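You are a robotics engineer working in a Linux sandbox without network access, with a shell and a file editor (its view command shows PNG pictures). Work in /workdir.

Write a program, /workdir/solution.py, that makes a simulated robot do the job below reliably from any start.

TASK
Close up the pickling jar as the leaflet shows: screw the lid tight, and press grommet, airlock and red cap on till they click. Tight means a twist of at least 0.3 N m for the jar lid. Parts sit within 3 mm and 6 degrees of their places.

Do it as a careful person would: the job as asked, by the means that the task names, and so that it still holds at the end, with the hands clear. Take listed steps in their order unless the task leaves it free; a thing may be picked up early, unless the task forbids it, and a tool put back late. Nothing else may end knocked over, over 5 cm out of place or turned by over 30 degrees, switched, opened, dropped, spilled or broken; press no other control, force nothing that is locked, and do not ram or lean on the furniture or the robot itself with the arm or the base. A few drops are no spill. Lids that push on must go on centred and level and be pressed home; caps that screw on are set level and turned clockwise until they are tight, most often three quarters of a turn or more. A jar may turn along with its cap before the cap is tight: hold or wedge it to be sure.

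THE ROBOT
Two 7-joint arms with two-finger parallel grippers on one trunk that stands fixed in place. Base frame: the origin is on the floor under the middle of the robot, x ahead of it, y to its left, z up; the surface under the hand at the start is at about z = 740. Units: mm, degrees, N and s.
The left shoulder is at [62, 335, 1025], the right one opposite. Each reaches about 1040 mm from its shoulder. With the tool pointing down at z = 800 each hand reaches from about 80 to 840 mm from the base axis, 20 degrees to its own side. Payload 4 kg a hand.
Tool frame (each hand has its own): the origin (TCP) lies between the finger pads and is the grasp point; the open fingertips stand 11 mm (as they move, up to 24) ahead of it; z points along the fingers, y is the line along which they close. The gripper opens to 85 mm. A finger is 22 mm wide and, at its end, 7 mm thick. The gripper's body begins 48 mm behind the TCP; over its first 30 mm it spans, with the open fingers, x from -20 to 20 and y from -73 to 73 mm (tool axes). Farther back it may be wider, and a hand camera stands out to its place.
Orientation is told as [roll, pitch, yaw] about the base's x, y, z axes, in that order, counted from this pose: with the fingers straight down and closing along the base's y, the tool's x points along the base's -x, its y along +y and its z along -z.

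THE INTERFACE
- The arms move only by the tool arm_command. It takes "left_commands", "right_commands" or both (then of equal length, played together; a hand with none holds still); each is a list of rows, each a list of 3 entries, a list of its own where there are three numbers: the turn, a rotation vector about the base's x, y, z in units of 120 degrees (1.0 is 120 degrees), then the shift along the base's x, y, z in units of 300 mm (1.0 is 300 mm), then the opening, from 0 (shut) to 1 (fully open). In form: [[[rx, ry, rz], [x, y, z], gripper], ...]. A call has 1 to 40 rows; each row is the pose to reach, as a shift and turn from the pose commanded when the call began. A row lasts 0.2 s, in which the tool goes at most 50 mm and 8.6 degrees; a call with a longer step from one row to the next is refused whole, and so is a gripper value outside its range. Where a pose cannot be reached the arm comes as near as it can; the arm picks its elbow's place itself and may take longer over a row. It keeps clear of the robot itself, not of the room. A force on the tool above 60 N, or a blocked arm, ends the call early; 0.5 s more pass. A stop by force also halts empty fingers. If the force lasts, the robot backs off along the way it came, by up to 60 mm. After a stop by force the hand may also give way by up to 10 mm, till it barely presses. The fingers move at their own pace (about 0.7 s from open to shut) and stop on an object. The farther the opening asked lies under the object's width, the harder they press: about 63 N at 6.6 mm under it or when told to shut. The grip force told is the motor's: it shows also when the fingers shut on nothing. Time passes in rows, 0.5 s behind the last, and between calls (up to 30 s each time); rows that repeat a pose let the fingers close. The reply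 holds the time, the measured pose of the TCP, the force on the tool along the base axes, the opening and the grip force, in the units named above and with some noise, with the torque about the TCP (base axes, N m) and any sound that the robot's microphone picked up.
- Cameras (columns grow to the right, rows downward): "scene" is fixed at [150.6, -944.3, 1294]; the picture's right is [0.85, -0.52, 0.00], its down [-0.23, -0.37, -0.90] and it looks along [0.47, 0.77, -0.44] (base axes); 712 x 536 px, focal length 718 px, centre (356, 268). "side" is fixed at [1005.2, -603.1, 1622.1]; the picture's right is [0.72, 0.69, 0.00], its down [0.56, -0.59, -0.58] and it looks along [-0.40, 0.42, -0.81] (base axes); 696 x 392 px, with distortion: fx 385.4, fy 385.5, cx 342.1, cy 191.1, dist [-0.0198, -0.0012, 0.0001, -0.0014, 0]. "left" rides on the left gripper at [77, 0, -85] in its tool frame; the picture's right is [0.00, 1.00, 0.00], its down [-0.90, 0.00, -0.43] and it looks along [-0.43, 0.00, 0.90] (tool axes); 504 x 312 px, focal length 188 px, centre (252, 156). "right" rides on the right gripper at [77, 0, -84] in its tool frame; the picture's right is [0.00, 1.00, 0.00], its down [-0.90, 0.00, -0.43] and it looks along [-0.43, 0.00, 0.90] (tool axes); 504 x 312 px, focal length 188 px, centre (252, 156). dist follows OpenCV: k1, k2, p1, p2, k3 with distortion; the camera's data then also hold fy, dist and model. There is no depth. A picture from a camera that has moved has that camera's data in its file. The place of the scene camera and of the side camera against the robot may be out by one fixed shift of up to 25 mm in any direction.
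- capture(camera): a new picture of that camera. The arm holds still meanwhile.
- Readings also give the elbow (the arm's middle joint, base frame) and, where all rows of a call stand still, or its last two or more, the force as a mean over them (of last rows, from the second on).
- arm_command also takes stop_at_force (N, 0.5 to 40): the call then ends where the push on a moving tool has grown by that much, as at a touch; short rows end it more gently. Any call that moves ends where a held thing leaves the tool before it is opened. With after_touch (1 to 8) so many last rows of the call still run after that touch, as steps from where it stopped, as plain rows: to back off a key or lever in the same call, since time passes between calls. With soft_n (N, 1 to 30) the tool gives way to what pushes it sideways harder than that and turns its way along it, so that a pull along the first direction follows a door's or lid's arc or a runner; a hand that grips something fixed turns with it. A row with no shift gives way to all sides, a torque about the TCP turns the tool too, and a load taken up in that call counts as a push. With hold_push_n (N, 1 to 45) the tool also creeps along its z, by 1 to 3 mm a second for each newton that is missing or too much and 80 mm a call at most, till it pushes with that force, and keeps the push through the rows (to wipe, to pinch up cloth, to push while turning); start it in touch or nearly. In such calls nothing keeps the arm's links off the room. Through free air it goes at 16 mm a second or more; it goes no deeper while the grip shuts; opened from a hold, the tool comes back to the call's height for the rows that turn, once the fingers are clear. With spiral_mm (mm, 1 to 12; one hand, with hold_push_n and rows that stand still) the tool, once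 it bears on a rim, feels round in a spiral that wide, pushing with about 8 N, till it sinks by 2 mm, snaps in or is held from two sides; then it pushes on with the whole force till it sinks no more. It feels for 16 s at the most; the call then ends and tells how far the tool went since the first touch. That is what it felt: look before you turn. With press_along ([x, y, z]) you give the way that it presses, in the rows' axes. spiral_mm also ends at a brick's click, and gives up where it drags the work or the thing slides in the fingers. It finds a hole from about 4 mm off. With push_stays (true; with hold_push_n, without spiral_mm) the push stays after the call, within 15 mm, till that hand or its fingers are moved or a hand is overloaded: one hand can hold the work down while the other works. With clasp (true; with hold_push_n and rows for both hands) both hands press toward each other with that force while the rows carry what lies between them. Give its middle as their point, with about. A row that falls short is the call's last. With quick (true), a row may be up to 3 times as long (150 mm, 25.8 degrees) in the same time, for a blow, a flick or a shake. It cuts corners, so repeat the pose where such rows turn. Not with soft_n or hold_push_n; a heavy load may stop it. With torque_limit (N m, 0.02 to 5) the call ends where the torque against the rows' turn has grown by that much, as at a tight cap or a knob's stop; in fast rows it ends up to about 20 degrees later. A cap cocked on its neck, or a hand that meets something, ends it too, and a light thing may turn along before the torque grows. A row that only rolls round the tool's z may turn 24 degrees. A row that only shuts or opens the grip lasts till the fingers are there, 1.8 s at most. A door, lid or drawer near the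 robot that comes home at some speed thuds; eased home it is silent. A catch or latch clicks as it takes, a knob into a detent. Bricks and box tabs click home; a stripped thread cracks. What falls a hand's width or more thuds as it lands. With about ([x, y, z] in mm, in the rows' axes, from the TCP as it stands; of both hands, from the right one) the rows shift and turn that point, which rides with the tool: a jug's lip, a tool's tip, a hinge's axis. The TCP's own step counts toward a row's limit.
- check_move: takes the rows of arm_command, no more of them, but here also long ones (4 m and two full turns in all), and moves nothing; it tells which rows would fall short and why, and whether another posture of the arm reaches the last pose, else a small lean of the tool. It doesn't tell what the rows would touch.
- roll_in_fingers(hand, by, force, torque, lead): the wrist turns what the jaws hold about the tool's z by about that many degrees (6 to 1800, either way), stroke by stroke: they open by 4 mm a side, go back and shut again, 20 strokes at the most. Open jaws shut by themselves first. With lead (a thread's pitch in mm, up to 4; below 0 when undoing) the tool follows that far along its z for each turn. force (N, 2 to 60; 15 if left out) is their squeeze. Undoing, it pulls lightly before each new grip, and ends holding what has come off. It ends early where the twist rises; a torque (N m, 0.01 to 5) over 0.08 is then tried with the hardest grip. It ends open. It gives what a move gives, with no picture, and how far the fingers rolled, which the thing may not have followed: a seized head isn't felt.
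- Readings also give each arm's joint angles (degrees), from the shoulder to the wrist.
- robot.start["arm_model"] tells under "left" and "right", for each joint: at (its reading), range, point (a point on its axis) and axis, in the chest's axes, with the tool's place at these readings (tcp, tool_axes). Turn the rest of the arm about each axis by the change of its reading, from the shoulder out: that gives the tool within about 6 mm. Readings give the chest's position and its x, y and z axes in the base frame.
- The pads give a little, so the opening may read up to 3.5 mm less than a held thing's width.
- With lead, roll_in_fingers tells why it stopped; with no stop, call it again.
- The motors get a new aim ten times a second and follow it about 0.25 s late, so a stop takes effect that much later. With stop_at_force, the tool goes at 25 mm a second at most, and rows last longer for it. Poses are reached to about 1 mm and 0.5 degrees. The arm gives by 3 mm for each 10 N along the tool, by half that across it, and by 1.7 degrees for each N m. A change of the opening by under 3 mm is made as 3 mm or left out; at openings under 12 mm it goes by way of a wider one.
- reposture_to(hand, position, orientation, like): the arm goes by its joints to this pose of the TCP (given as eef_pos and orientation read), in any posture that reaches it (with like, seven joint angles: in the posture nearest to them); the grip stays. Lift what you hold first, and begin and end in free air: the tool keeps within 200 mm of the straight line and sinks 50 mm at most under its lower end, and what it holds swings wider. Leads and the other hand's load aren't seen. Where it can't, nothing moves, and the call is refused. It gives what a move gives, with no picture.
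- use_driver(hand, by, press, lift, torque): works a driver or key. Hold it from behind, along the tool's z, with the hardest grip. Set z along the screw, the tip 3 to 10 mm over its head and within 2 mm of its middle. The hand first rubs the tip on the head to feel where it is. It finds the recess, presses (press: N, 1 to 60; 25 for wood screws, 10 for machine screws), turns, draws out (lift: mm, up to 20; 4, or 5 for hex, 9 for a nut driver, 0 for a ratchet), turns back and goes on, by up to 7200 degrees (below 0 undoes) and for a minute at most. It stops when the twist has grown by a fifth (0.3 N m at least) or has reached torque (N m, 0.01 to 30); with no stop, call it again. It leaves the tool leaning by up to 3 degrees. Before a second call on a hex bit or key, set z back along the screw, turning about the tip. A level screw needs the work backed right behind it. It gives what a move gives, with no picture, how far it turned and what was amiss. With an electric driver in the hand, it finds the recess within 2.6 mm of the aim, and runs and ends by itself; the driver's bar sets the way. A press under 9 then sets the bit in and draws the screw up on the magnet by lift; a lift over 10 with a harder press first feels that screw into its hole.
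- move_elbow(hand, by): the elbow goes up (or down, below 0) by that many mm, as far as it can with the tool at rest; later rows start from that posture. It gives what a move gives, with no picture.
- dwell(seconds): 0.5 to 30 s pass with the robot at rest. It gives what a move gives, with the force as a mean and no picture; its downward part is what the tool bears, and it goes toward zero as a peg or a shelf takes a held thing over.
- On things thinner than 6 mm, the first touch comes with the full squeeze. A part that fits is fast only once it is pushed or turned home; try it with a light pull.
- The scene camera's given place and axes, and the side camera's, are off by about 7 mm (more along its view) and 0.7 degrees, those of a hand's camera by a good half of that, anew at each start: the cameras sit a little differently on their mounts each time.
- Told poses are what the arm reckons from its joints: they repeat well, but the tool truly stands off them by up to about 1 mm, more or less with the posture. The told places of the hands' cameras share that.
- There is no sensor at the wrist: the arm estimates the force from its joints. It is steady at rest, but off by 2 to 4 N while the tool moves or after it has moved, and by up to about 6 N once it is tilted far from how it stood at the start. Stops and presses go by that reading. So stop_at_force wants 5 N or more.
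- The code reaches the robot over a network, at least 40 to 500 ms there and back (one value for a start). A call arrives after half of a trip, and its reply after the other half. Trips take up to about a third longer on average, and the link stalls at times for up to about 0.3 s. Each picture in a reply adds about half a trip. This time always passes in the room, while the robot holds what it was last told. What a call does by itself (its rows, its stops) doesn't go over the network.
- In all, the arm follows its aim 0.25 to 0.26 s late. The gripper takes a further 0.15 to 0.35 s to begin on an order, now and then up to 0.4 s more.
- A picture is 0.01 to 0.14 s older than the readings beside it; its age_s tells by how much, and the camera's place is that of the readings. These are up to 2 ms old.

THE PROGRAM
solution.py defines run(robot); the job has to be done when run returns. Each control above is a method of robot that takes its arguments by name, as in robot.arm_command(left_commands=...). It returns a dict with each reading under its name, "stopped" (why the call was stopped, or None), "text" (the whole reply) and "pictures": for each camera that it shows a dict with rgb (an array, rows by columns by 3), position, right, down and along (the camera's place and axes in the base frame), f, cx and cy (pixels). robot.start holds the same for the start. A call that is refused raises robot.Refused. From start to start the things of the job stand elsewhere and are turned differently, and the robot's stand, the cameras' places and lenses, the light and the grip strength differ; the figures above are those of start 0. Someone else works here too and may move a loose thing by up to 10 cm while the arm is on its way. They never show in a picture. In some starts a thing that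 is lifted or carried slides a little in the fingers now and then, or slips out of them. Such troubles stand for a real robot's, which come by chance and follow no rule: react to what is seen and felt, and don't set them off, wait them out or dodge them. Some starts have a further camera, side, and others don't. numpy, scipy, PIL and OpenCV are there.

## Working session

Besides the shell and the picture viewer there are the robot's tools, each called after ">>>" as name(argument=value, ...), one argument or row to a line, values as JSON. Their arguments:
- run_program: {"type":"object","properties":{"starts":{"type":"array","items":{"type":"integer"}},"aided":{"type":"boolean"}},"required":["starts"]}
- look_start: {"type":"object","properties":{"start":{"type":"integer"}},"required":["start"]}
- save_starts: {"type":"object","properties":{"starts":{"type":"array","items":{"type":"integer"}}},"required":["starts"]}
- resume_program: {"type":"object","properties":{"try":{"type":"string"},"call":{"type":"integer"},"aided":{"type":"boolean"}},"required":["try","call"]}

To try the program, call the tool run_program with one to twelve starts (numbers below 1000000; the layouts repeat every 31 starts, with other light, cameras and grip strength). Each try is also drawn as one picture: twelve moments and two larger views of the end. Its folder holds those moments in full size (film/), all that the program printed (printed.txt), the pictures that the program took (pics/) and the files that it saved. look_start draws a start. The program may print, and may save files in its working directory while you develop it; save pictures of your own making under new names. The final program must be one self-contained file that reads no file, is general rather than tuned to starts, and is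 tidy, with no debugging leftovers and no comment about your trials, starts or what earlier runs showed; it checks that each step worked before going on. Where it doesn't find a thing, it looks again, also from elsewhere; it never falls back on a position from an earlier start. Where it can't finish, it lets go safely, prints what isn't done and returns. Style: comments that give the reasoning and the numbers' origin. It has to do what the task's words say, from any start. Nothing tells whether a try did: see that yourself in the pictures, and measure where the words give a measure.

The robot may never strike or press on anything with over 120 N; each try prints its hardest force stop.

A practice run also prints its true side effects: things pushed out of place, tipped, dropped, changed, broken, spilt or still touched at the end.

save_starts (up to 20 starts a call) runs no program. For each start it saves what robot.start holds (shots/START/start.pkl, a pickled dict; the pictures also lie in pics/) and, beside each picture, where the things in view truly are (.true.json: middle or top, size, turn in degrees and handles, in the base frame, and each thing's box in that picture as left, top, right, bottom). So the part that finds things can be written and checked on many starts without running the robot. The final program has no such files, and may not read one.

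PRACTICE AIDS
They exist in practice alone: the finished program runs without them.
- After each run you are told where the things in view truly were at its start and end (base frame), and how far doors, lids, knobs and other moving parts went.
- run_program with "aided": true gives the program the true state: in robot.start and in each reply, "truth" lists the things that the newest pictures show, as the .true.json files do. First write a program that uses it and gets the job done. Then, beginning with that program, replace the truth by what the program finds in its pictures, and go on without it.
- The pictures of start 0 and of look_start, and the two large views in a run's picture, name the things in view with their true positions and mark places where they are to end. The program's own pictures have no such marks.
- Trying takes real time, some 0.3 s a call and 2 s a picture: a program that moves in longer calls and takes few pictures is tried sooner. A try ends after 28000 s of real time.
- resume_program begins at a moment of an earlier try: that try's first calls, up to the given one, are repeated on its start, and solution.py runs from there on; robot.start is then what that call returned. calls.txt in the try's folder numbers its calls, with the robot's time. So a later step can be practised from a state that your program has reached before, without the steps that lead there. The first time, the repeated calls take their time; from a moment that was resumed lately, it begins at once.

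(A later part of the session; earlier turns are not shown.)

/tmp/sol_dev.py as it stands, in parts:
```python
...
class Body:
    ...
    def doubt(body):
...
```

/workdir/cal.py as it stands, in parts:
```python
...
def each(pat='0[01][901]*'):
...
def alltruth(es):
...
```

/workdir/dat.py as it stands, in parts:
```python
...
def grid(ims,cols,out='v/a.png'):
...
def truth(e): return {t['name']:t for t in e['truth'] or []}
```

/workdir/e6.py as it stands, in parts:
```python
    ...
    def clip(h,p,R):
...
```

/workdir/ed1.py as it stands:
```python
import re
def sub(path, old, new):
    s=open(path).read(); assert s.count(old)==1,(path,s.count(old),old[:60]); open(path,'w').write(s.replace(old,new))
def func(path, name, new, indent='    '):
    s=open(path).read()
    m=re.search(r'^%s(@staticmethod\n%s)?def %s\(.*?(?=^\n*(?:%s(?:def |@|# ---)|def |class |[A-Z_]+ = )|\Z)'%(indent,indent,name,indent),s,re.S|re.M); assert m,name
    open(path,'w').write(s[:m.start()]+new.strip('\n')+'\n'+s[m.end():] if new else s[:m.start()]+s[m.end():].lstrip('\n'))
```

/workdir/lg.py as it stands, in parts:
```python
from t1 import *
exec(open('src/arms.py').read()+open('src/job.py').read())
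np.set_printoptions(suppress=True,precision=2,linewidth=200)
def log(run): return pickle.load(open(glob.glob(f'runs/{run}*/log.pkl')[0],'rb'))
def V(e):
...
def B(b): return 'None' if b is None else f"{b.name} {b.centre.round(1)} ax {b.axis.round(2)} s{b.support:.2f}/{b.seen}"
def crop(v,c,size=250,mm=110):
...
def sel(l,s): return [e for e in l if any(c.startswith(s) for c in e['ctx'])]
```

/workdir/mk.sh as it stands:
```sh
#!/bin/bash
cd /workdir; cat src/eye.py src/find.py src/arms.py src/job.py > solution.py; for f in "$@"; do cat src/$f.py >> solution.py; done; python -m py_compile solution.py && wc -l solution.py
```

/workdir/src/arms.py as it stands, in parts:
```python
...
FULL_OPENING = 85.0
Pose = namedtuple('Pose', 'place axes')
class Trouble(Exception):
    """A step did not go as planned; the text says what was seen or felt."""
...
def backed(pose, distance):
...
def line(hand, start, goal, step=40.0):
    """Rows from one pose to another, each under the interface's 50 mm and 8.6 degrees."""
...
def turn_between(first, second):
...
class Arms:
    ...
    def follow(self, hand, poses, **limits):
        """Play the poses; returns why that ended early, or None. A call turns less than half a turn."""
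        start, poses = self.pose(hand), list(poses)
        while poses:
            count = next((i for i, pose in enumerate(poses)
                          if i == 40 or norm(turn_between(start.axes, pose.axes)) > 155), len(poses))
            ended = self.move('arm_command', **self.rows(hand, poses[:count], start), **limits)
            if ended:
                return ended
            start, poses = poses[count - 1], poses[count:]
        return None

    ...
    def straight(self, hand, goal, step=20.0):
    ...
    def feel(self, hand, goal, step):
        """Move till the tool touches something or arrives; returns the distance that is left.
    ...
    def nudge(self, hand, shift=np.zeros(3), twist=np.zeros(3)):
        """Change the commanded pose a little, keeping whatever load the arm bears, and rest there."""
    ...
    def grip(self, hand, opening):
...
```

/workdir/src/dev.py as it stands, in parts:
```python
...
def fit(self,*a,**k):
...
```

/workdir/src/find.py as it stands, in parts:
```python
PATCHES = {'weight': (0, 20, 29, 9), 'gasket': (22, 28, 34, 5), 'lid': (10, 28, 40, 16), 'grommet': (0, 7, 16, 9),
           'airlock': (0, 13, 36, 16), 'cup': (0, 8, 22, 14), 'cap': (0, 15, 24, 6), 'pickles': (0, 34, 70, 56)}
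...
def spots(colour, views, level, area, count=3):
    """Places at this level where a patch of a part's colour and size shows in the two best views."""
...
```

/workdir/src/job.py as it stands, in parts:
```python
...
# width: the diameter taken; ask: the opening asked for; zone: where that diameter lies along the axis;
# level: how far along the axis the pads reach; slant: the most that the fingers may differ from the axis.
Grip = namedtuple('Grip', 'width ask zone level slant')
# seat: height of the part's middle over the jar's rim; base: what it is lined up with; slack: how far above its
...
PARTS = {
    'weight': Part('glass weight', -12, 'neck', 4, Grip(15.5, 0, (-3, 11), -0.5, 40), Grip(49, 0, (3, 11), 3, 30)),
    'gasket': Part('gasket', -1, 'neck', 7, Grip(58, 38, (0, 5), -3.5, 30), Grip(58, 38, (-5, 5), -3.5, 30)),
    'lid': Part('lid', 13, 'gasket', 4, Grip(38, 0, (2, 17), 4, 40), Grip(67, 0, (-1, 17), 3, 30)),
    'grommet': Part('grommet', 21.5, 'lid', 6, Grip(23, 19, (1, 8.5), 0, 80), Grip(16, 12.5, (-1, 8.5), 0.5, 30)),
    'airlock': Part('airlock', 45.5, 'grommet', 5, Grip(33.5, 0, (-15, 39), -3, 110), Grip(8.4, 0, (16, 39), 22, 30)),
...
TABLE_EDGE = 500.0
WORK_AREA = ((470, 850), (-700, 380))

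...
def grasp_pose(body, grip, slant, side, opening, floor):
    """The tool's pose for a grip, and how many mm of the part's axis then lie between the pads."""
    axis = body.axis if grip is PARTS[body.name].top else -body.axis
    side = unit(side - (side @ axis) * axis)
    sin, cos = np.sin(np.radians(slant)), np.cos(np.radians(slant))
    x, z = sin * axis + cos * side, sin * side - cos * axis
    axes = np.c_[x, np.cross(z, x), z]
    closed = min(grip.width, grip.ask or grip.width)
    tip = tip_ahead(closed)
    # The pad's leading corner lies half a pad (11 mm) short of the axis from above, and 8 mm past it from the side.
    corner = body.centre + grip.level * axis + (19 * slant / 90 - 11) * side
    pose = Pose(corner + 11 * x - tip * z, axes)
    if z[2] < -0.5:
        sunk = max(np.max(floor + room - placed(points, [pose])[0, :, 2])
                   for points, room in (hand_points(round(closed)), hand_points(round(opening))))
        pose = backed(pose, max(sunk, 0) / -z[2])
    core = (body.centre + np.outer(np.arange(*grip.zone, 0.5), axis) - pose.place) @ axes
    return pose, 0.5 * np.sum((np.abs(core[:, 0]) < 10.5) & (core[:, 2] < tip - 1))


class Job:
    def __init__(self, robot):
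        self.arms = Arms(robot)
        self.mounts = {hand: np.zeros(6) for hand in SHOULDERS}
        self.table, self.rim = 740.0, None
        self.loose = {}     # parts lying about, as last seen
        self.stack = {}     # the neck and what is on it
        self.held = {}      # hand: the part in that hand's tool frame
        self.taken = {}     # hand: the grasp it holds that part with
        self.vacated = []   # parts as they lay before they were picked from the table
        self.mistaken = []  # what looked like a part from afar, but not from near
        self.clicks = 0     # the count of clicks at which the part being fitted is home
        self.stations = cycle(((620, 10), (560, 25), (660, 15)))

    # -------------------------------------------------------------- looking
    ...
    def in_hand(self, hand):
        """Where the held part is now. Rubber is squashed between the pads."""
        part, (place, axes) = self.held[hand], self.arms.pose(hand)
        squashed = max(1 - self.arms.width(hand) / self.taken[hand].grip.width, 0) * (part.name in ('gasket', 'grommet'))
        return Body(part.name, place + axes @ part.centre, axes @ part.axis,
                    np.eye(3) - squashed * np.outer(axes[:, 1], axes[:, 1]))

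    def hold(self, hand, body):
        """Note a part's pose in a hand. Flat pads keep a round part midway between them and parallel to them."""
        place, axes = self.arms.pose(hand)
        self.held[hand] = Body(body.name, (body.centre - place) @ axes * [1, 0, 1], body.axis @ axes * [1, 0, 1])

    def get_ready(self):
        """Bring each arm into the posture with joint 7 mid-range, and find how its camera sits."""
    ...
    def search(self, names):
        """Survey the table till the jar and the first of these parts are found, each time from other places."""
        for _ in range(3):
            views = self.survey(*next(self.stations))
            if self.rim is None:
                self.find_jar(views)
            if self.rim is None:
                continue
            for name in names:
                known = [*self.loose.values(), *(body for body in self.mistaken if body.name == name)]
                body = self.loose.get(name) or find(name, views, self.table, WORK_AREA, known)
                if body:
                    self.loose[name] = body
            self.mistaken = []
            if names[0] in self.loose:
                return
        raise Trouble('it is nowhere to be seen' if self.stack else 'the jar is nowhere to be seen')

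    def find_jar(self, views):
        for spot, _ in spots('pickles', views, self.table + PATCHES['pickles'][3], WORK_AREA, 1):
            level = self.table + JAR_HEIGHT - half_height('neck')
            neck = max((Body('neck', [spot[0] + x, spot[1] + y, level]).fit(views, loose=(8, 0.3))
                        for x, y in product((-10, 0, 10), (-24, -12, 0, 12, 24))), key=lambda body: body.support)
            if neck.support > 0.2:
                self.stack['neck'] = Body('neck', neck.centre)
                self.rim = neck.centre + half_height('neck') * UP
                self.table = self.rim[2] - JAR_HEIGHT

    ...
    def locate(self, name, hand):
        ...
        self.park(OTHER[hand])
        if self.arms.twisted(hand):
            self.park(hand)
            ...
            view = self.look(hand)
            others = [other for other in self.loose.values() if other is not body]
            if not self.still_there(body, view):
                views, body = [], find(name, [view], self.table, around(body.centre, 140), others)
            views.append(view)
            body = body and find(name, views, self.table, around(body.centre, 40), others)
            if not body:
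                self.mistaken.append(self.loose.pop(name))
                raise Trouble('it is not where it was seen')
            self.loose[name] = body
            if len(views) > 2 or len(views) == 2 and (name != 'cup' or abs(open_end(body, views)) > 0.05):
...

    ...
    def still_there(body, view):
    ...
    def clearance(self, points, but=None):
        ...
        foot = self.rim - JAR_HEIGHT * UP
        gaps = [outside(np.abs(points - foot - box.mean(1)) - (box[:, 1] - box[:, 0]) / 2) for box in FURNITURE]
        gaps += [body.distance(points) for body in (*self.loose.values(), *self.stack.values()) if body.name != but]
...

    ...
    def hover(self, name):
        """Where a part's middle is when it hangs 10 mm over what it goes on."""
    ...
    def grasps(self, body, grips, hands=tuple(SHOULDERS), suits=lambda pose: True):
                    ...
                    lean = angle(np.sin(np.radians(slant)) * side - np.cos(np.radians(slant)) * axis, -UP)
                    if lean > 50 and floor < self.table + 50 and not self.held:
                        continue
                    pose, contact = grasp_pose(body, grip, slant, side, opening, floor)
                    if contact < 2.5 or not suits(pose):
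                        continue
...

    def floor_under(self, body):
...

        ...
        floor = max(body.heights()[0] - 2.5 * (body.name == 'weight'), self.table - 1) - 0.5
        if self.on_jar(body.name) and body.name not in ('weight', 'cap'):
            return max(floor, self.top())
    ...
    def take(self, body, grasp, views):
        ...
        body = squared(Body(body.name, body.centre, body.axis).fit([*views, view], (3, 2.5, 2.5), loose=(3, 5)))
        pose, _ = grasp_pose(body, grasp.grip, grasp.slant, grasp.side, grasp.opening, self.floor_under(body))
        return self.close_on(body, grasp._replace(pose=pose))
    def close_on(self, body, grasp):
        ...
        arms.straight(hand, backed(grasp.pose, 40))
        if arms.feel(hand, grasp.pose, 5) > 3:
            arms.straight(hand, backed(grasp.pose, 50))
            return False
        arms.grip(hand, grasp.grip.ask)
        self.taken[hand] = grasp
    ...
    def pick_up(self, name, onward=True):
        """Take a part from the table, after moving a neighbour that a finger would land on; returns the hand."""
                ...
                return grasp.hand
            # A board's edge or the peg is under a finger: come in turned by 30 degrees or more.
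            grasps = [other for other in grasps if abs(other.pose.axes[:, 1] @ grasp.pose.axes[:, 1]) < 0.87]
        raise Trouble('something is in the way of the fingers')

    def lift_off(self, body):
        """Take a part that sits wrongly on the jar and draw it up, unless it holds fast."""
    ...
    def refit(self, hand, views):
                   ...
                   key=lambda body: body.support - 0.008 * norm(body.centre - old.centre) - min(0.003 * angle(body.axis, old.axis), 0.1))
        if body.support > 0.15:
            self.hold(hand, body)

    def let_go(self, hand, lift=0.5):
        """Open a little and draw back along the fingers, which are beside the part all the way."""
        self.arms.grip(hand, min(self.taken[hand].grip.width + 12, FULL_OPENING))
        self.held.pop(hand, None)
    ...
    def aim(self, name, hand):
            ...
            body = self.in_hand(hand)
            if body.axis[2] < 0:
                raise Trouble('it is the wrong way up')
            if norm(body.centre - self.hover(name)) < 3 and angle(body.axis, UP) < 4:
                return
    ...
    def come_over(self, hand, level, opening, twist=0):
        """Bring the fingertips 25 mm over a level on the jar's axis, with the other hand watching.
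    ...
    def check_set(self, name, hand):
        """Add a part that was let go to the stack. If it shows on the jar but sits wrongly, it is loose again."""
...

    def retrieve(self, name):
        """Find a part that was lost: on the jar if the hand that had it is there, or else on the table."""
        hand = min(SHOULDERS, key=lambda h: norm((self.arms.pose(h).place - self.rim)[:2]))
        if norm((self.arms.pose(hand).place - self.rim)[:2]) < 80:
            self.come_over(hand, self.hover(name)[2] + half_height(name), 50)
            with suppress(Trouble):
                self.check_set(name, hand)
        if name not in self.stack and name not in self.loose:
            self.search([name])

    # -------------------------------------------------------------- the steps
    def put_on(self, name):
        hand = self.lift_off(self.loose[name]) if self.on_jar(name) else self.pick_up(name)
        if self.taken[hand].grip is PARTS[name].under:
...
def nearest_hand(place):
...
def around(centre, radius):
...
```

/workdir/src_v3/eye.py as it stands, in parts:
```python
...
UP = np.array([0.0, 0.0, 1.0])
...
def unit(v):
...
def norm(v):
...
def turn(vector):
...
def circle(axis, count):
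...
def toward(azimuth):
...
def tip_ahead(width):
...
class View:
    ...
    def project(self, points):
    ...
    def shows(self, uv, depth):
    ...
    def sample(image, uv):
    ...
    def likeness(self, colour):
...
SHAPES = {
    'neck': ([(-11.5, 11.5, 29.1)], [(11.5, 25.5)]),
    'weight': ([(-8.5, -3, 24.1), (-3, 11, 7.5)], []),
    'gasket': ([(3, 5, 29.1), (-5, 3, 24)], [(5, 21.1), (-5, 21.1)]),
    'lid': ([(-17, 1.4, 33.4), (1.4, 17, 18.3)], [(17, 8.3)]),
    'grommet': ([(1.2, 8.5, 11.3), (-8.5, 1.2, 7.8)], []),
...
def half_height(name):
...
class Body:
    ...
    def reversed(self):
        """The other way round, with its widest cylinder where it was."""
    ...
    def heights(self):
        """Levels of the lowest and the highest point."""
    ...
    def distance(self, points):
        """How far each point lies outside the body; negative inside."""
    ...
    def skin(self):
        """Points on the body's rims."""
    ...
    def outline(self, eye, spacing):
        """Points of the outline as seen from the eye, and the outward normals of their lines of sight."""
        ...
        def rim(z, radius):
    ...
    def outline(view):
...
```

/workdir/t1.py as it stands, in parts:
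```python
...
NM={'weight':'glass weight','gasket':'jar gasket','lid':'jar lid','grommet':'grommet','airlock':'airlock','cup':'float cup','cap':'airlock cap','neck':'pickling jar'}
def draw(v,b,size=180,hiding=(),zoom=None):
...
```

```bash
cd /workdir; cat > p3.py <<'E'
from lg import *
import collections
R=collections.defaultdict(list)
for d in sorted(glob.glob('runs/01[245]*')):
    l=log(d[5:])
    for name in('cap','cup'):
        for e in sel(l,'locate '+name)+sel(l,'set_in '+name)+[e for e in sel(l,'survey')][:4]:
            t=truth(e).get(NM[name])
            if not t or 30<t['tilt']<150: continue
            v=V(e); b=Body(name,np.array(t['centre'])).fit([v],loose=(1,15))
            if b.support<.35: continue
            _,high,radius=b.solids[0]; face=b.centre+high*b.axis; facing=unit(v.place-face)@b.axis
            uv,depth=v.project(face+np.multiply.outer([.45*radius,.6*radius,.75*radius,radius-1.3],circle(b.axis,24)))
            if facing<.3 or v.shows(uv,depth).mean()<.9: continue
            s=v.sample(v.tone,uv)[...,2]; rim=np.median(s[3])
            R[name,t['tilt']>90,'survey' if 'survey' in ' '.join(e['ctx']) else 'near'].append([rim-np.median(s[0]),rim-np.median(s[2]),rim-np.percentile(s[:3],15),np.percentile(s,90)-np.percentile(s,10)])
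for k,x in sorted(R.items()): x=np.array(x); print(k,len(x),'min',x.min(0),'med',np.median(x,0),'max',x.max(0))
# upturned lid / gasket
for run,name in(('015_start1026','lid'),('015_start1024','gasket'),('015_start181','gasket')):
    l=log(run); es=sel(l,'survey')[4:8]; vs=[V(e) for e in es]; t=[truth(e).get(NM[name]) for e in es]; t=[x for x in t if x][-1]
    print(name,t['centre'],t['tilt'],[(s.round(),round(c,2)) for s,c in spots(name,vs,744+PATCHES[name][3],WORK_AREA)])
    for sg in(1,-1): print('  ',B(Body(name,np.array(t['centre']),sg*UP).fit(vs)))
E
python p3.py
```

```text
('cap', False, 'near') 52 min [-0.28 -0.11  0.01  0.08] med [0.01 0.03 0.09 0.22] max [0.14 0.2  0.41 0.86]
('cap', False, 'survey') 54 min [-0.05 -0.06 -0.02  0.07] med [0.06 0.04 0.09 0.15] max [0.18 0.15 0.21 0.27]
('cap', True, 'near') 156 min [-0.28  0.07  0.43  0.8 ] med [0.18 0.46 0.78 1.05] max [0.45 0.89 1.4  1.48]
('cup', False, 'near') 50 min [-0.77 -0.58 -0.04  0.1 ] med [-0.02  0.03  0.11  0.39] max [0.19 0.16 0.21 1.31]
('cup', False, 'survey') 46 min [-0.14 -0.28 -0.1   0.09] med [0.11 0.02 0.11 0.17] max [0.23 0.2  0.28 0.85]
lid [584.0, -28.0, 757.0] 180 [(array([848., -60., 760.]), 0.74), (array([ 592., -384.,  760.]), 0.68), (array([ 848., -572.,  760.]), 0.55)]
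   lid [582.4 -28.  771.6] ax [0.02 0.   1.  ] s0.57/183
   lid [582.2 -28.  756.3] ax [-0.01 -0.01 -1.  ] s0.69/144
gasket [539.0, -40.0, 745.0] 180 [(array([538., -42., 749.]), 0.82)]
   gasket [537.5 -40.2 739.7] ax [ 0.02 -0.04  1.  ] s0.51/216
   gasket [537.6 -40.3 745. ] ax [-0.   -0.03 -1.  ] s0.54/215Traceback (most recent call last):
  File "/workdir/p3.py", line 20, in <module>
    l=log(run); es=sel(l,'survey')[4:8]; vs=[V(e) for e in es]; t=[truth(e).get(NM[name]) for e in es]; t=[x for x in t if x][-1]
                                                                                                          ~~~~~~~~~~~~~~~~~~~^^^^
IndexError: list index out of range
```

```bash
cd /workdir; cat > p3.py <<'E'
from lg import *
l=log('015_start1026'); es=sel(l,'survey')[4:8]; vs=[V(e) for e in es]; ims=[]
print([(s.round(),round(c,2)) for s,c in spots('lid',vs,760,WORK_AREA,8)])
for v in vs[:1]+vs[2:]:
    ims.append(crop(v,[584,-28,757],200,140)); v.rgb=np.dstack([v.likeness('lid')*255]*3); ims.append(crop(v,[584,-28,757],200,140))
l=log('015_start181'); print([(e['tag'],truth(e).get('jar gasket',{}).get('centre'),truth(e).get('jar gasket',{}).get('tilt')) for e in l[-14:]][::3])
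for run,c in(('015_start181',[686,-152,791]),('015_start173',[662,-65,813])):
    l=log(run); es=l[-12:-8] if '181' in run else l[-3:-1]
    ims+=[crop(V(e),c,200,220) for e in es]
grid(ims,6)
E
python p3.py
```

```text
[(array([848., -60., 760.]), 0.74), (array([ 592., -384.,  760.]), 0.68), (array([ 848., -572.,  760.]), 0.55), (array([ 848., -494.,  760.]), 0.54), (array([ 848., -154.,  760.]), 0.53), (array([ 704., -628.,  760.]), 0.42), (array([ 470., -472.,  760.]), 0.41), (array([586., -26., 760.]), 0.39)]
[('assemble gasket 331s', [590.0, -1.0, 995.0], 96), ('search  357s', [686.0, -152.0, 791.0], 105), ('search  375s', [686.0, -152.0, 791.0], 105), ('search  388s', [686.0, -152.0, 791.0], 105), ('search  403s', [686.0, -152.0, 791.0], 105)]
```

View /workdir/v/a.png

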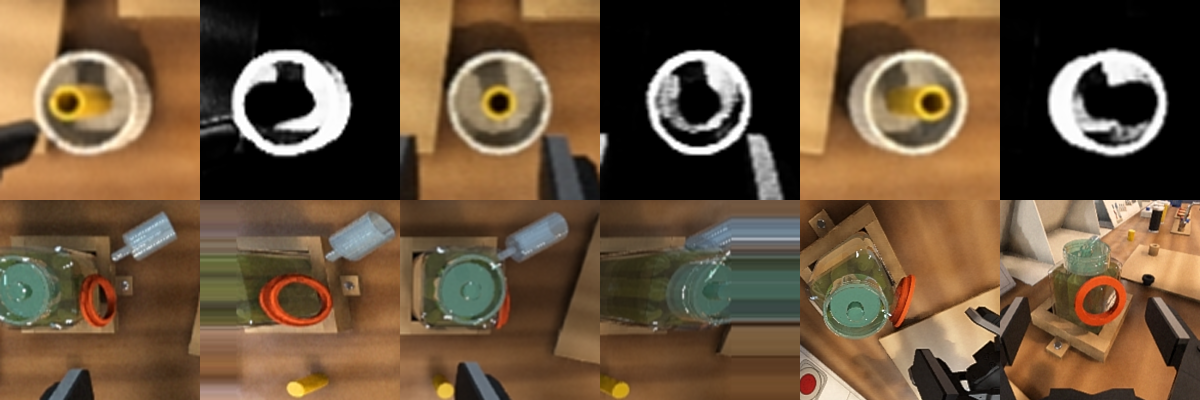

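```bash
cd /workdir; cat > src/find.py <<'E'


# ------------------------------------------------------------------ finding things

# How a thing at rest shows from above: the radii of its hole, of its patch of colour and of the clear ring
# round that, and how high over the table that patch lies (all mm).
PATCHES = {'weight': (0, 20, 29, 13), 'gasket': (22, 28, 34, 9), 'lid': (10, 28, 40, 20), 'grommet': (0, 7, 16, 13),
           'airlock': (0, 13, 36, 20), 'cup': (0, 8, 22, 18), 'cap': (0, 15, 24, 10), 'pickles': (0, 34, 70, 56)}
# Flat parts have nearly the same outline either way up, so they count as upright till the edges say otherwise.
UPRIGHT_ODDS = {'weight': 0.15, 'gasket': 0.02, 'lid': 0.03}


def spots(colour, views, floor, area, patch):
    """Places where such a patch of a colour shows in the two best views, and how clearly (0 to 1), best first."""
    hole, inner, outer, height = patch
    x, y = np.meshgrid(np.arange(*area[0], 2.0), np.arange(*area[1], 2.0))
    points = np.dstack([x, y, np.full_like(x, floor + height)])
    half = outer // 2 + 3
    radius = 2 * np.hypot(*np.mgrid[-half:half + 1, -half:half + 1])
    kernels = [np.float32(k / k.sum()) for k in
               ((radius >= hole) & (radius <= inner), (radius < hole - 8) | (radius >= outer) & (radius <= outer + 6))]
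    scores = []
    for view in views:
        uv, depth = view.project(points)
        seen = np.float32(view.shows(uv, depth))
        like = view.sample(view.likeness(colour), uv) * seen
        share = [cv2.filter2D(seen, -1, k) for k in kernels]
        within, without = (cv2.filter2D(like, -1, k) / np.maximum(s, 0.1) for k, s in zip(kernels, share))
        scores.append((within - without) * (share[0] > 0.6))
    score = np.sort(scores, axis=0)[-2:].mean(0)
    peaks = np.argwhere((score == ndimage.maximum_filter(score, inner + 6)) & (score > 0.12))
    return sorted(((points[at], float(score[at])) for at in map(tuple, peaks)), key=lambda peak: -peak[1])


def slide(body, views):
    """Shift a guess to where its outline best parts the body's colour from the rest; returns that contrast."""
    shifts = np.mgrid[-12:13:3, -12:13:3, -4:5:8].reshape(3, -1).T
    contrast = 0.0
    for view in views:
        points, normals = body.outline(view.place, 4)
        normals /= np.linalg.norm(normals, axis=1)[:, None]
        for side in (1, -1):
            uv, depth = view.project(points - 3 * side * normals + shifts[:, None])
            contrast += side * (view.sample(view.likeness(body.name), uv) * view.shows(uv, depth)).mean(1)
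    body.centre = body.centre + shifts[np.argmax(contrast)]
    return contrast.max()


def likeliest(guesses, views, doubt):
    """The fit that best explains the edges, for all the doubt about its pose, tried either way round."""
    def merit(body):
        return body.support + UPRIGHT_ODDS.get(body.name, 0.015) * (body.axis[2] > 0.9) - doubt(body)

    best = max((body.fit(views, (7, 7, 5, 4, 3, 2.5)) for body in guesses), key=merit)
    return max((body.fit(views, (5, 4, 3, 2.5, 2.5)) for body in (best, best.reversed())), key=merit)


def resting(name, spot, views, floor):
    """The part at a spot on the table or on an 8 mm board: on either end, or on its side if it is slim."""
    low, high, radius = SHAPES[name][0][0]
    standing = [Body(name, [*spot[:2], floor + 4 + half_height(name)], sign * UP) for sign in (1, -1)]
    for body in standing:
        slide(body, views)
    # The grommet's head is wider than its stem, so it lies at a slope of one in four.
    axes = [toward(azimuth) + 0.25 * (name == 'grommet') * UP for azimuth in range(0, 360, 20)]
    lying = [Body(name, [*spot[:2], floor + 4 + radius] - (low + high) / 3 * axis, axis)
             for axis in axes[:{'grommet': 18, 'airlock': 18, 'cup': 9}.get(name, 0)]]
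    return likeliest(standing + sorted(lying, key=lambda body: -slide(body, views))[:3], views,
                     lambda body: np.clip(0.02 * (abs(body.heights()[0] - floor - 4.5) - 7.5), 0, 0.2))


def leaning_at(name, spot, views):
    """The part at a spot in space, at whatever tilt: one that has fallen may lean on the jar or the peg."""
    axes = [UP, -UP] + [turn(azimuth * UP) @ turn([0, tilt, 0]) @ UP for tilt in range(30, 180, 30) for azimuth in range(0, 360, 30)]
    guesses = sorted((Body(name, spot, axis) for axis in axes), key=lambda body: -slide(body, views))
    return likeliest(guesses[:4], views, lambda body: 0)


def open_end(body, views):
    """Evidence that a cup's or cap's open end is the one its axis starts from (above 0) or points to (below 0).

    A closed end is evenly lit. Within an open one the shadow is darker than the rim by 0.4 or more, in logarithms.
    """
    _, high, radius = body.solids[0]
    evidence = 0.0
    for view, sign in product(views, (1, -1)):
        face = body.centre + sign * high * body.axis
        facing = sign * unit(view.place - face) @ body.axis
        rings = np.multiply.outer([0.45 * radius, 0.6 * radius, 0.75 * radius, radius - 1.3], circle(body.axis, 24))
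        uv, depth = view.project(face + rings)
        if facing > 0.3 and view.shows(uv, depth).mean() > 0.9:
            *within, rim = view.sample(view.tone, uv)[..., 2]
            evidence += sign * facing * np.clip(0.4 - (np.median(rim) - np.percentile(within, 15)), -0.2, 0.2)
    return evidence


def find(name, views, floor, area, others):
    """The part as it lies in an area, or None. Spots that other known things explain are passed over.

    A true fit has a support of 0.45 or more, a false one about 0.3.
    """
    def unexplained(peaks):
        kept = []
        for spot, score in sorted(peaks, key=lambda peak: -peak[1]):
            if all(other.distance(spot) > 0 for other in others) and all(norm(spot - old) > 25 for old, _ in kept):
                kept.append((spot, score))
        return kept[:4]

    found = [(score, resting(name, spot, views, floor))
             for spot, score in unexplained(spots(name, views, floor, area, PATCHES[name])) if score > 0.4]
    body = max(found, key=lambda pair: pair[0] * (pair[1].support + 0.5) * (pair[1].support > 0.3), default=(0, None))[1]
    if len(views) > 1 and (not body or body.support < 0.42):
        radius = int(SHAPES[name][0][0][2])
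        peaks = [peak for height in range(15, 120, 12) for peak in spots(name, views, floor, area, (0, radius, radius + 14, height))]
        fallen = max((leaning_at(name, spot, views) for spot, _ in unexplained(peaks)), key=lambda fit: fit.support, default=None)
        if fallen and fallen.support > max(body.support + 0.08 if body else 0, 0.4):
            body = fallen
    if not body or body.support < 0.3:
        return None
    if name in ('cup', 'cap') and open_end(body, views) < 0:
        body.axis = -body.axis
    return body
E
cat > e.py <<'E'
from ed1 import *
A,J,F='src/arms.py','src/job.py','src/find.py'
sub(J,"spots('pickles', views, self.table + PATCHES['pickles'][3], WORK_AREA, 1):","spots('pickles', views, self.table, WORK_AREA, PATCHES['pickles'])[:1]:")
sub(J,"WORK_AREA = ((470, 850), (-700, 380))","WORK_AREA = ((480, 836), (-700, 380))")
sub(J,"""            if not self.still_there(body, view):
                views, body = [], find(name, [view], self.table, around(body.centre, 140), others)
            views.append(view)
            body = body and find(name, views, self.table, around(body.centre, 40), others)
""","""            views.append(view)
            if not self.still_there(body, view):
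                views, body = [view], find(name, [view], self.table, around(body.centre, 140), others)
            elif len(views) > 1:
                body = find(name, views, self.table, around(body.centre, 40), others)
""")
sub(J,"""            self.mistaken = []
            if names[0] in self.loose:
                return
""","""            if names[0] in self.loose:
                return
            self.mistaken = []
""")
# wall grip
sub(J,"""slant: the most that the fingers may differ from the axis.
Grip = namedtuple('Grip', 'width ask zone level slant')""","""slant: the most that the fingers may differ from the axis;
# aside: how far off the axis the grip lies. The gasket is taken by its wall, so that it stays round.
Grip = namedtuple('Grip', 'width ask zone level slant aside', defaults=[0])""")
sub(J,"Grip(58, 38, (0, 5), -3.5, 30), Grip(58, 38, (-5, 5), -3.5, 30)","Grip(11, 0, (-5, 5), -2.5, 30, 23.5), Grip(7, 0, (-3, 5), -2, 30, 21)")
sub(J,"Grip(49, 0, (3, 11), 3, 30)","Grip(49, 0, (3, 11), -1, 30)")
sub(J,"""    corner = body.centre + grip.level * axis + (19 * slant / 90 - 11) * side
    pose = Pose(corner + 11 * x - tip * z, axes)
""","""    corner = body.centre + grip.level * axis + (19 * slant / 90 - 11) * side + grip.aside * axes[:, 1]
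    pose = Pose(corner + 11 * x - tip * z, axes)
""")
sub(J,'''    """The tool's pose for a grip, and how many mm of the part's axis then lie between the pads."""''','''    """The tool's pose for a grip, drawn back as far as the floor demands."""''')
sub(J,"""    core = (body.centre + np.outer(np.arange(*grip.zone, 0.5), axis) - pose.place) @ axes
    return pose, 0.5 * np.sum((np.abs(core[:, 0]) < 10.5) & (core[:, 2] < tip - 1))
""","""    return pose


def between_pads(body, grip, pose):
    \"\"\"How many mm of the grip's zone, along the part's axis, the pads cover when they close at a pose.\"\"\"
    axis = body.axis if grip is PARTS[body.name].top else -body.axis
    core = (body.centre + np.outer(np.arange(*grip.zone, 0.5), axis) - pose.place) @ pose.axes
    return 0.5 * np.sum((np.abs(core[:, 0]) < 10.5) & (core[:, 2] < tip_ahead(grip.ask or grip.width) - 1))
""")
sub(J,"""                    pose, contact = grasp_pose(body, grip, slant, side, opening, floor)
""","""                    pose = grasp_pose(body, grip, slant, side, opening, floor)
                    contact = between_pads(body, grip, pose)
""")
sub(J,"        pose, _ = grasp_pose(body, grasp.grip","        pose = grasp_pose(body, grasp.grip")
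sub(J,"if lean > 50 and floor < self.table + 50 and not self.held:","if lean > (50 if floor < self.table + 12 else 60) and not self.held:")
sub(J,"""        if arms.feel(hand, grasp.pose, 5) > 3:
            arms.straight(hand, backed(grasp.pose, 50))
            return False
""","""        if arms.feel(hand, grasp.pose, 5) > 1:
            # A finger has come down on something, mostly a board; it will do if the pads are deep enough by then.
            arms.nudge(hand, -2 * grasp.pose.axes[:, 2])
            if between_pads(body, grasp.grip, arms.pose(hand)) < min(0.5 * between_pads(body, grasp.grip, grasp.pose), 5):
                arms.straight(hand, backed(grasp.pose, 50))
                return False
""")
sub(J,"""            grasps = [other for other in grasps if abs(other.pose.axes[:, 1] @ grasp.pose.axes[:, 1]) < 0.87]
""","""            grasps = sorted((other._replace(cost=other.cost + 15 * (abs(other.pose.axes[:, 1] @ grasp.pose.axes[:, 1]) > 0.87))
                             for other in grasps if norm(turn_between(other.pose.axes, grasp.pose.axes)) > 8),
                            key=lambda other: other.cost)
""")
sub(J,"come in turned by 30 degrees or more.","come in another way, best turned by 30 degrees.")
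sub(J,"""(part.name in ('gasket', 'grommet'))""","""(part.name == 'grommet')""")
sub(J,"Rubber is squashed between the pads.","The grommet is squashed between the pads.")
sub(J,"""        place, axes = self.arms.pose(hand)
        self.held[hand] = Body(body.name, (body.centre - place) @ axes * [1, 0, 1], body.axis @ axes * [1, 0, 1])
""","""        place, axes = self.arms.pose(hand)
        free = [1, bool(self.taken[hand].grip.aside), 1]
        self.held[hand] = Body(body.name, (body.centre - place) @ axes * free, body.axis @ axes * free)
""")
sub(J,"self.arms.grip(hand, min(self.taken[hand].grip.width + 12, FULL_OPENING))","width = self.taken[hand].grip.width\n        self.arms.grip(hand, width + np.clip(width / 2, 5, 12))")
func(J,'on_jar','''
    def on_jar(self, body):
        return body.centre[2] > self.rim[2] - 20 and norm((body.centre - self.rim)[:2]) < 30
''')
sub(J,"if self.on_jar(body.name) and","if self.on_jar(body) and")
sub(J,"hand = self.lift_off(self.loose[name]) if self.on_jar(name) else self.pick_up(name)","hand = self.lift_off(self.loose.pop(name)) if self.on_jar(self.loose[name]) else self.pick_up(name)")
func(J,'retrieve','''
    def retrieve(self, name):
        """Find a part that was lost, on the jar or else on the table."""
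        hand = nearest_hand(self.rim)
        self.come_over(hand, self.hover(name)[2] + half_height(name), 50)
        with suppress(Trouble):
            self.check_set(name, hand)
        if name not in self.stack and name not in self.loose:
            self.search([name])
''')
sub(J,"""            if body.axis[2] < 0:
                raise Trouble('it is the wrong way up')
""","""            if body.axis[2] < 0:
                raise Trouble('it is the wrong way up')
""")
sub(J,"""        if body.support > 0.15:
            self.hold(hand, body)
""","""        if body.name in ('cup', 'cap') and open_end(body, views) < -0.1:
            body.axis = -body.axis
        if body.support > 0.15:
            self.hold(hand, body)
""")
sub(A,"""            if ended:
                return ended
            start, poses = poses[count - 1], poses[count:]
""","""            if ended and (limits or 'left the tool' not in ended):
                return ended
            if ended:
                # That stop also comes when a part only shifts between the pads. The grip is checked on arrival.
                start = self.pose(hand)
                poses = poses[1 + np.argmin([norm(pose.place - start.place) / 5 + norm(turn_between(start.axes, pose.axes))
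                                             for pose in poses[:count]]):]
                poses = poses and line(hand, start, poses[0]) + poses[1:]
            else:
                start, poses = poses[count - 1], poses[count:]
""")
E
python e.py && ./mk.sh dev; cat o1.py | head -30;  cat > p3.py <<'E'
from lg import *
import time
for run,name,k in(('015_start1026','lid',[4,12,16]),('015_start181','gasket',[-12,-8,-4])):
  l=log(run); S=sel(l,'survey')
  for i in k:
    es=S[i:][:4]; vs=[V(e) for e in es]; t=[x for x in[truth(e).get(NM[name]) for e in es] if x][-1]; t0=time.time()
    print(name,t['centre'],t['tilt'],B(find(name,vs,740,WORK_AREA,[])),round(time.time()-t0,1))
E
python p3.py
```

```text
1564 solution.py
from cal import *
import time,sys
exec(open('src/arms.py').read()+open('src/job.py').read())
NM={'weight':'glass weight','gasket':'jar gasket','lid':'jar lid','grommet':'grommet','airlock':'airlock','cup':'float cup','cap':'airlock cap','neck':'pickling jar'}
class R: start={}
out={}
for s,l,mk in each():
    es=[e for e in l if e['tag']=='survey']; T=alltruth(es); views=[mk(e) for e in es]
    j=Job(R); t0=time.time(); j.find_jar(views)
    line_=f"{s} L{int(s)%31} jar {np.round(j.rim-np.array(T['pickling jar']['centre'])-57.5*UP,1)} s{0}"
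    for n in PARTS:
        b=find(n,views,j.table,WORK_AREA,j.loose.values())
        if b is None: line_+=f' {n}:NONE'; continue
        j.loose[n]=b; t=T.get(NM[n])
        if t:
            e=norm(b.centre-t['centre']); a=angle(b.axis,UP)
            if e>2.5 or abs(a-t['tilt'])>8: line_+=f" {n}: e{e:.1f} tilt {a:.0f}/{t['tilt']} s{b.support:.2f}"
    print(line_,f'{time.time()-t0:.1f}s',flush=True)
    out[s]=(j.rim,j.table,{n:(b.centre,b.axis,b.support) for n,b in j.loose.items()})
pickle.dump(out,open('found.pkl','wb'))
lid [584.0, -28.0, 757.0] 180 lid [ 826.3 -580.8  767.6] ax [ 0.86 -0.01  0.52] s0.41/90 3.4
lid [584.0, -28.0, 757.0] 180 lid [ 832.7 -363.4  763.5] ax [ 0.92 -0.    0.38] s0.71/68 0.5
lid [584.0, -28.0, 757.0] 180 None 3.5
gasket [686.0, -152.0, 791.0] 105 gasket [ 684.9 -152.9  790.5] ax [-0.1   0.96 -0.27] s0.51/162 3.1
gasket [686.0, -152.0, 791.0] 105 gasket [ 685.2 -152.7  790.6] ax [-0.09  0.95 -0.28] s0.48/175 3.1
gasket [686.0, -152.0, 791.0] 105 gasket [ 685.5 -152.6  789.9] ax [-0.08  0.96 -0.27] s0.45/185 3.0
```

```bash
cd /workdir; cat > e.py <<'E'
from ed1 import *
A,J,F='src/arms.py','src/job.py','src/find.py'
func(F,'find','''
def find(name, views, floor, area, clearance):
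    """The part as it lies in an area, or None. It cannot be where the clearance says that something else is.

    A true fit has a support of 0.45 or more, a false one about 0.3.
    """
    def fits(peaks, fit):
        tried = []
        for spot, score in sorted(peaks, key=lambda peak: -peak[1]):
            if len(tried) < 6 and clearance(spot) > 0 and all(norm(spot - old) > 25 for old in tried):
                tried.append(spot)
                body = fit(spot)
                if body.support > 0.3 and clearance(body.skin()).min() > -10:
                    yield score * (body.support + 0.5), body

    peaks = [peak for peak in spots(name, views, floor, area, PATCHES[name]) if peak[1] > 0.3]
    _, body = max(fits(peaks, lambda spot: resting(name, spot, views, floor)), key=lambda pair: pair[0], default=(0, None))
    if len(views) > 1 and (not body or body.support < 0.42):
        radius, needed = int(SHAPES[name][0][0][2]), max(body.support + 0.08 if body else 0, 0.4)
        peaks = [peak for height in range(15, 120, 12) for peak in spots(name, views, floor, area, (0, radius, radius + 14, height))]
        for _, fallen in fits(peaks, lambda spot: leaning_at(name, spot, views)):
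            if fallen.support > needed:
                body, needed = fallen, fallen.support
    if body and name in ('cup', 'cap') and open_end(body, views) < 0:
        body.axis = -body.axis
    return body
''','')
sub(J,"""                known = [*self.loose.values(), *(body for body in self.mistaken if body.name == name)]
                body = self.loose.get(name) or find(name, views, self.table, WORK_AREA, known)
""","""                body = self.loose.get(name) or self.find_part(name, views, WORK_AREA)
""")
sub(J,"""    def find_jar(self, views):""","""    def find_part(self, name, views, area):
        def clearance(points):
            return np.min([self.clearance(points, name), *(body.distance(points) for body in self.mistaken if body.name == name)], axis=0)

        return find(name, views, self.table, area, clearance)

    def find_jar(self, views):""")
sub(J,"""            others = [other for other in self.loose.values() if other is not body]
""","")
sub(J,"find(name, [view], self.table, around(body.centre, 140), others)","self.find_part(name, [view], around(body.centre, 140))")
sub(J,"find(name, views, self.table, around(body.centre, 40), others)","self.find_part(name, views, around(body.centre, 40))")
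sub(J,"np.abs(points - foot - box.mean(1))","np.abs(points - foot - box.mean(1))")
E
python e.py && ./mk.sh dev; sed -i 's/b=find(n,views,j.table,WORK_AREA,j.loose.values())/b=j.find_part(n,views,WORK_AREA)/' o1.py; cat > p3.py <<'E'
from lg import *
import time
class R: start={}
for run,name,k in(('015_start1026','lid',[4,12,16]),('015_start181','gasket',[-12,-8,-4])):
  l=log(run); S=sel(l,'survey'); j=Job(R); vs=[V(e) for e in S[:4]]; j.find_jar(vs)
  for n in PARTS: j.loose[n]=j.find_part(n,vs,WORK_AREA)
  if name=='lid': del j.loose['cup']
  for i in k:
    es=S[i:][:4]; vs=[V(e) for e in es]; t=[x for x in[truth(e).get(NM[name]) for e in es] if x][-1]; t0=time.time()
    print(name,t['centre'],t['tilt'],B(j.find_part(name,vs,WORK_AREA)),round(time.time()-t0,1))
E
python p3.py; python o1.py | awk 'NF>8' | cut -c1-200; cat o2.py | head -30
```

```text
1567 solution.py
lid [584.0, -28.0, 757.0] 180 lid [ 829.6 -582.1  762.6] ax [ 0.86 -0.01  0.51] s0.40/87 4.6
lid [584.0, -28.0, 757.0] 180 lid [ 831.4 -369.9  766.4] ax [ 0.92 -0.    0.38] s0.71/66 0.7
lid [584.0, -28.0, 757.0] 180 lid [ 826.6 -580.6  767.3] ax [ 0.85 -0.01  0.53] s0.41/92 4.9
gasket [686.0, -152.0, 791.0] 105 gasket [ 684.9 -152.9  790.4] ax [-0.1   0.96 -0.27] s0.51/162 3.2
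gasket [686.0, -152.0, 791.0] 105 gasket [ 685.2 -152.7  790.6] ax [-0.09  0.95 -0.28] s0.48/175 3.2
gasket [686.0, -152.0, 791.0] 105 gasket [ 685.5 -152.6  789.9] ax [-0.08  0.96 -0.27] s0.45/185 3.8
124 L0 jar [ 0.2  0.2 -1.6] s0 4.8s
125 L1 jar [ 0.3 -0.1 -2.2] s0 grommet: e1.2 tilt 12/0 s0.64 3.9s
127 L3 jar [ 0.6  0.1 -1.4] s0 weight: e2.6 tilt 2/0 s0.80 grommet: e1.2 tilt 8/0 s0.77 cap: e1.8 tilt 16/0 s0.72 4.1s
128 L4 jar [ 1.3  1.2 -0.6] s0 lid: e3.2 tilt 0/0 s0.71 3.2s
129 L5 jar [ 0.1 -0.5 -0.2] s0 3.9s
130 L6 jar [ 1.1  0.3 -2.3] s0 weight: e2.6 tilt 4/0 s0.63 gasket: e7.4 tilt 175/0 s0.39 grommet: e1.5 tilt 13/0 s0.59 7.7s
131 L7 jar [-0.1  0.4 -1.1] s0 grommet: e2.6 tilt 10/0 s0.77 airlock: e2.9 tilt 93/90 s0.49 3.6s
132 L8 jar [-0.3 -0.7  0.1] s0 grommet: e1.4 tilt 9/0 s0.73 4.5s
133 L9 jar [ 0.5  1.2 -0.1] s0 grommet: e2.2 tilt 17/0 s0.61 4.4s
134 L10 jar [-0.5 -1.8 -2.4] s0 grommet: e1.5 tilt 10/0 s0.60 cap: e2.5 tilt 21/21 s0.64 7.8s
135 L11 jar [-0.2 -1.1 -1.4] s0 airlock: e3.2 tilt 94/91 s0.47 4.1s
137 L13 jar [-0.1 -0.3  0.2] s0 grommet: e1.9 tilt 22/0 s0.71 4.2s
138 L14 jar [-0.1 -0.7 -1.4] s0 airlock: e3.3 tilt 95/91 s0.56 4.4s
139 L15 jar [ 0.1  1.6 -2.1] s0 weight: e2.7 tilt 11/13 s0.79 gasket: e2.5 tilt 2/0 s0.68 grommet: e2.0 tilt 8/0 s0.55 cap: e3.1 tilt 7/15 s0.63 4.5s
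140 L16 jar [-0.2 -0.1  0.2] s0 grommet: e1.8 tilt 8/0 s0.78 4.5s
141 L17 jar [ 0.1  0.2 -0.8] s0 grommet: e2.5 tilt 12/0 s0.65 cap: e2.8 tilt 4/0 s0.79 4.6s
142 L18 jar [ 0.3  1.4 -1.8] s0 grommet: e3.2 tilt 29/0 s0.55 airlock: e3.0 tilt 97/90 s0.49 cap: e2.3 tilt 18/0 s0.43 4.3s
143 L19 jar [-0.6 -0.7 -2.3] s0 weight: e3.1 tilt 2/0 s0.73 gasket: e3.0 tilt 3/0 s0.57 grommet: e3.1 tilt 9/0 s0.67 airlock: e3.9 tilt 89/90 s0.54 cup: e2.6 tilt 2/0 s0.52 cap: e3.6 tilt 5/0 s0.69 3.
146 L22 jar [-0.5  0.2 -1.6] s0 cup: e2.6 tilt 2/0 s0.58 cap: e1.8 tilt 10/0 s0.44 3.7s
147 L23 jar [ 0.6 -0.7 -2.4] s0 grommet: e3.2 tilt 162/180 s0.69 4.2s
148 L24 jar [-0.3 -0.1 -1.4] s0 gasket: e5.4 tilt 9/0 s0.33 grommet: e3.3 tilt 15/0 s0.66 airlock: e331.1 tilt 99/90 s0.58 cap: e2.8 tilt 12/0 s0.57 8.7s
149 L25 jar [-0.7  0.5  0.1] s0 grommet: e1.4 tilt 11/0 s0.66 4.8s
150 L26 jar [-0.4 -0.7  0.2] s0 grommet: e1.0 tilt 16/0 s0.65 cap: e2.5 tilt 4/0 s0.80 4.3s
151 L27 jar [-0.5 -0.7 -1.3] s0 cap: e2.7 tilt 16/15 s0.63 4.3s
152 L28 jar [-0.8 -0.9  1.3] s0 weight: e5.6 tilt 3/0 s0.46 gasket: e4.7 tilt 3/0 s0.55 lid: e4.5 tilt 15/14 s0.45 grommet: e4.2 tilt 23/0 s0.37 airlock: e3.4 tilt 88/90 s0.41 cup: e5.0 tilt 7/0 s0.32
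153 L29 jar [ 0.5 -0.4 -0.6] s0 grommet: e2.4 tilt 22/0 s0.65 4.4s
154 L30 jar [-0.2 -0.5 -1.9] s0 gasket: e2.5 tilt 2/0 s0.69 4.8s
from lg import *
import time,sys
F=pickle.load(open('found.pkl','rb')); names=sys.argv[1].split(',')
for s,l,mk in each():
    o=''
    for n in names:
        es=[e for e in l if e['tag'].endswith(NM[n])]
        if not es: continue
        ts=[truth(e).get(NM[n]) for e in es]; t=ts[-1]
        es=[e for e,x in zip(es,ts) if x and t and norm(np.subtract(x['centre'],t['centre']))<2]
        if not es: continue
        vs=[mk(e) for e in es]; b=find(n,vs,F[s][1],around(t['centre'],40),[])
        if b is None: o+=f' {n}:NONE'; continue
        e=norm(b.centre-t['centre']); a=angle(b.axis,UP); r=b.reversed().fit(vs,(5,4,3,2.5,2.5))
        if e>2.5 or abs(a-t['tilt'])>8 or (n in('gasket','airlock') and b.support-r.support<.06): o+=f" {n}({len(vs)}): e{e:.1f} tilt {a:.0f}/{t['tilt']} s{b.support:.2f}/{r.support:.2f}"
    if o: print(s,f'L{int(s)%31}',o,flush=True)
```

```bash
cd /workdir; cat > p3.py <<'E'
from lg import *
class R: start={}
ims=[]
l=log('015_start1026'); S=sel(l,'survey')
for i,b in((12,Body('lid',[831.4,-369.9,766.4],[.92,0,.38])),(4,Body('lid',[829.6,-582.1,762.6],[.86,0,.51]))):
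    for e in S[i:i+2]: v=V(e); ims.append(draw(v,b,200,zoom=110)); c=Body(b.name,b.centre,b.axis).fit([v],(2.5,),loose=(.01,.01)); print(B(c))
for s,l,mk in each():
    if s!='148': continue
    es=[e for e in l if e['tag']=='survey']; views=[mk(e) for e in es]; j=Job(R); j.find_jar(views); T=alltruth(es)
    b=j.find_part('airlock',views,WORK_AREA); print(B(b),T['airlock'],T['jar gasket'],[(p.round(),round(c,2)) for p,c in spots('airlock',views,740,WORK_AREA,PATCHES['airlock'])[:5]])
    ims+=[draw(v,b,200,zoom=110) for v in views if v.shows(*v.project(b.centre))][:2]
    ims+=[crop(v,T['airlock']['centre'],200,200) for v in views if v.shows(*v.project(np.array(T['airlock']['centre'])))][:2]
grid(ims,8)
E
python p3.py
```

```text
lid [ 831.4 -369.9  766.4] ax [0.92 0.   0.38] s0.70/23
lid [ 831.4 -369.9  766.4] ax [0.92 0.   0.38] s0.64/25
lid [ 829.6 -582.1  762.6] ax [ 0.86 -0.    0.51] s0.35/39
lid [ 829.6 -582.1  762.6] ax [ 0.86 -0.    0.51] s0.42/48
airlock [ 831.2 -585.3  764.1] ax [ 0.05  0.99 -0.16] s0.58/39 {'name': 'airlock', 'centre': [724.0, -272.0, 764.0], 'size': [34.0, 34.0, 79.0], 'yaw': -177.0, 'tilt': 90, 'foot_top_z': [743.0, 786.0]} {'name': 'jar gasket', 'centre': [585.0, 48.0, 753.0], 'size': [58.0, 58.0, 10.0], 'yaw': 121.0, 'tilt': 0, 'foot_top_z': [748.0, 758.0]} [(array([ 724., -280.,  760.]), 0.91), (array([ 834., -492.,  760.]), 0.83), (array([ 834., -566.,  760.]), 0.83), (array([ 824., -142.,  760.]), 0.7), (array([ 834., -396.,  760.]), 0.69)]
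```

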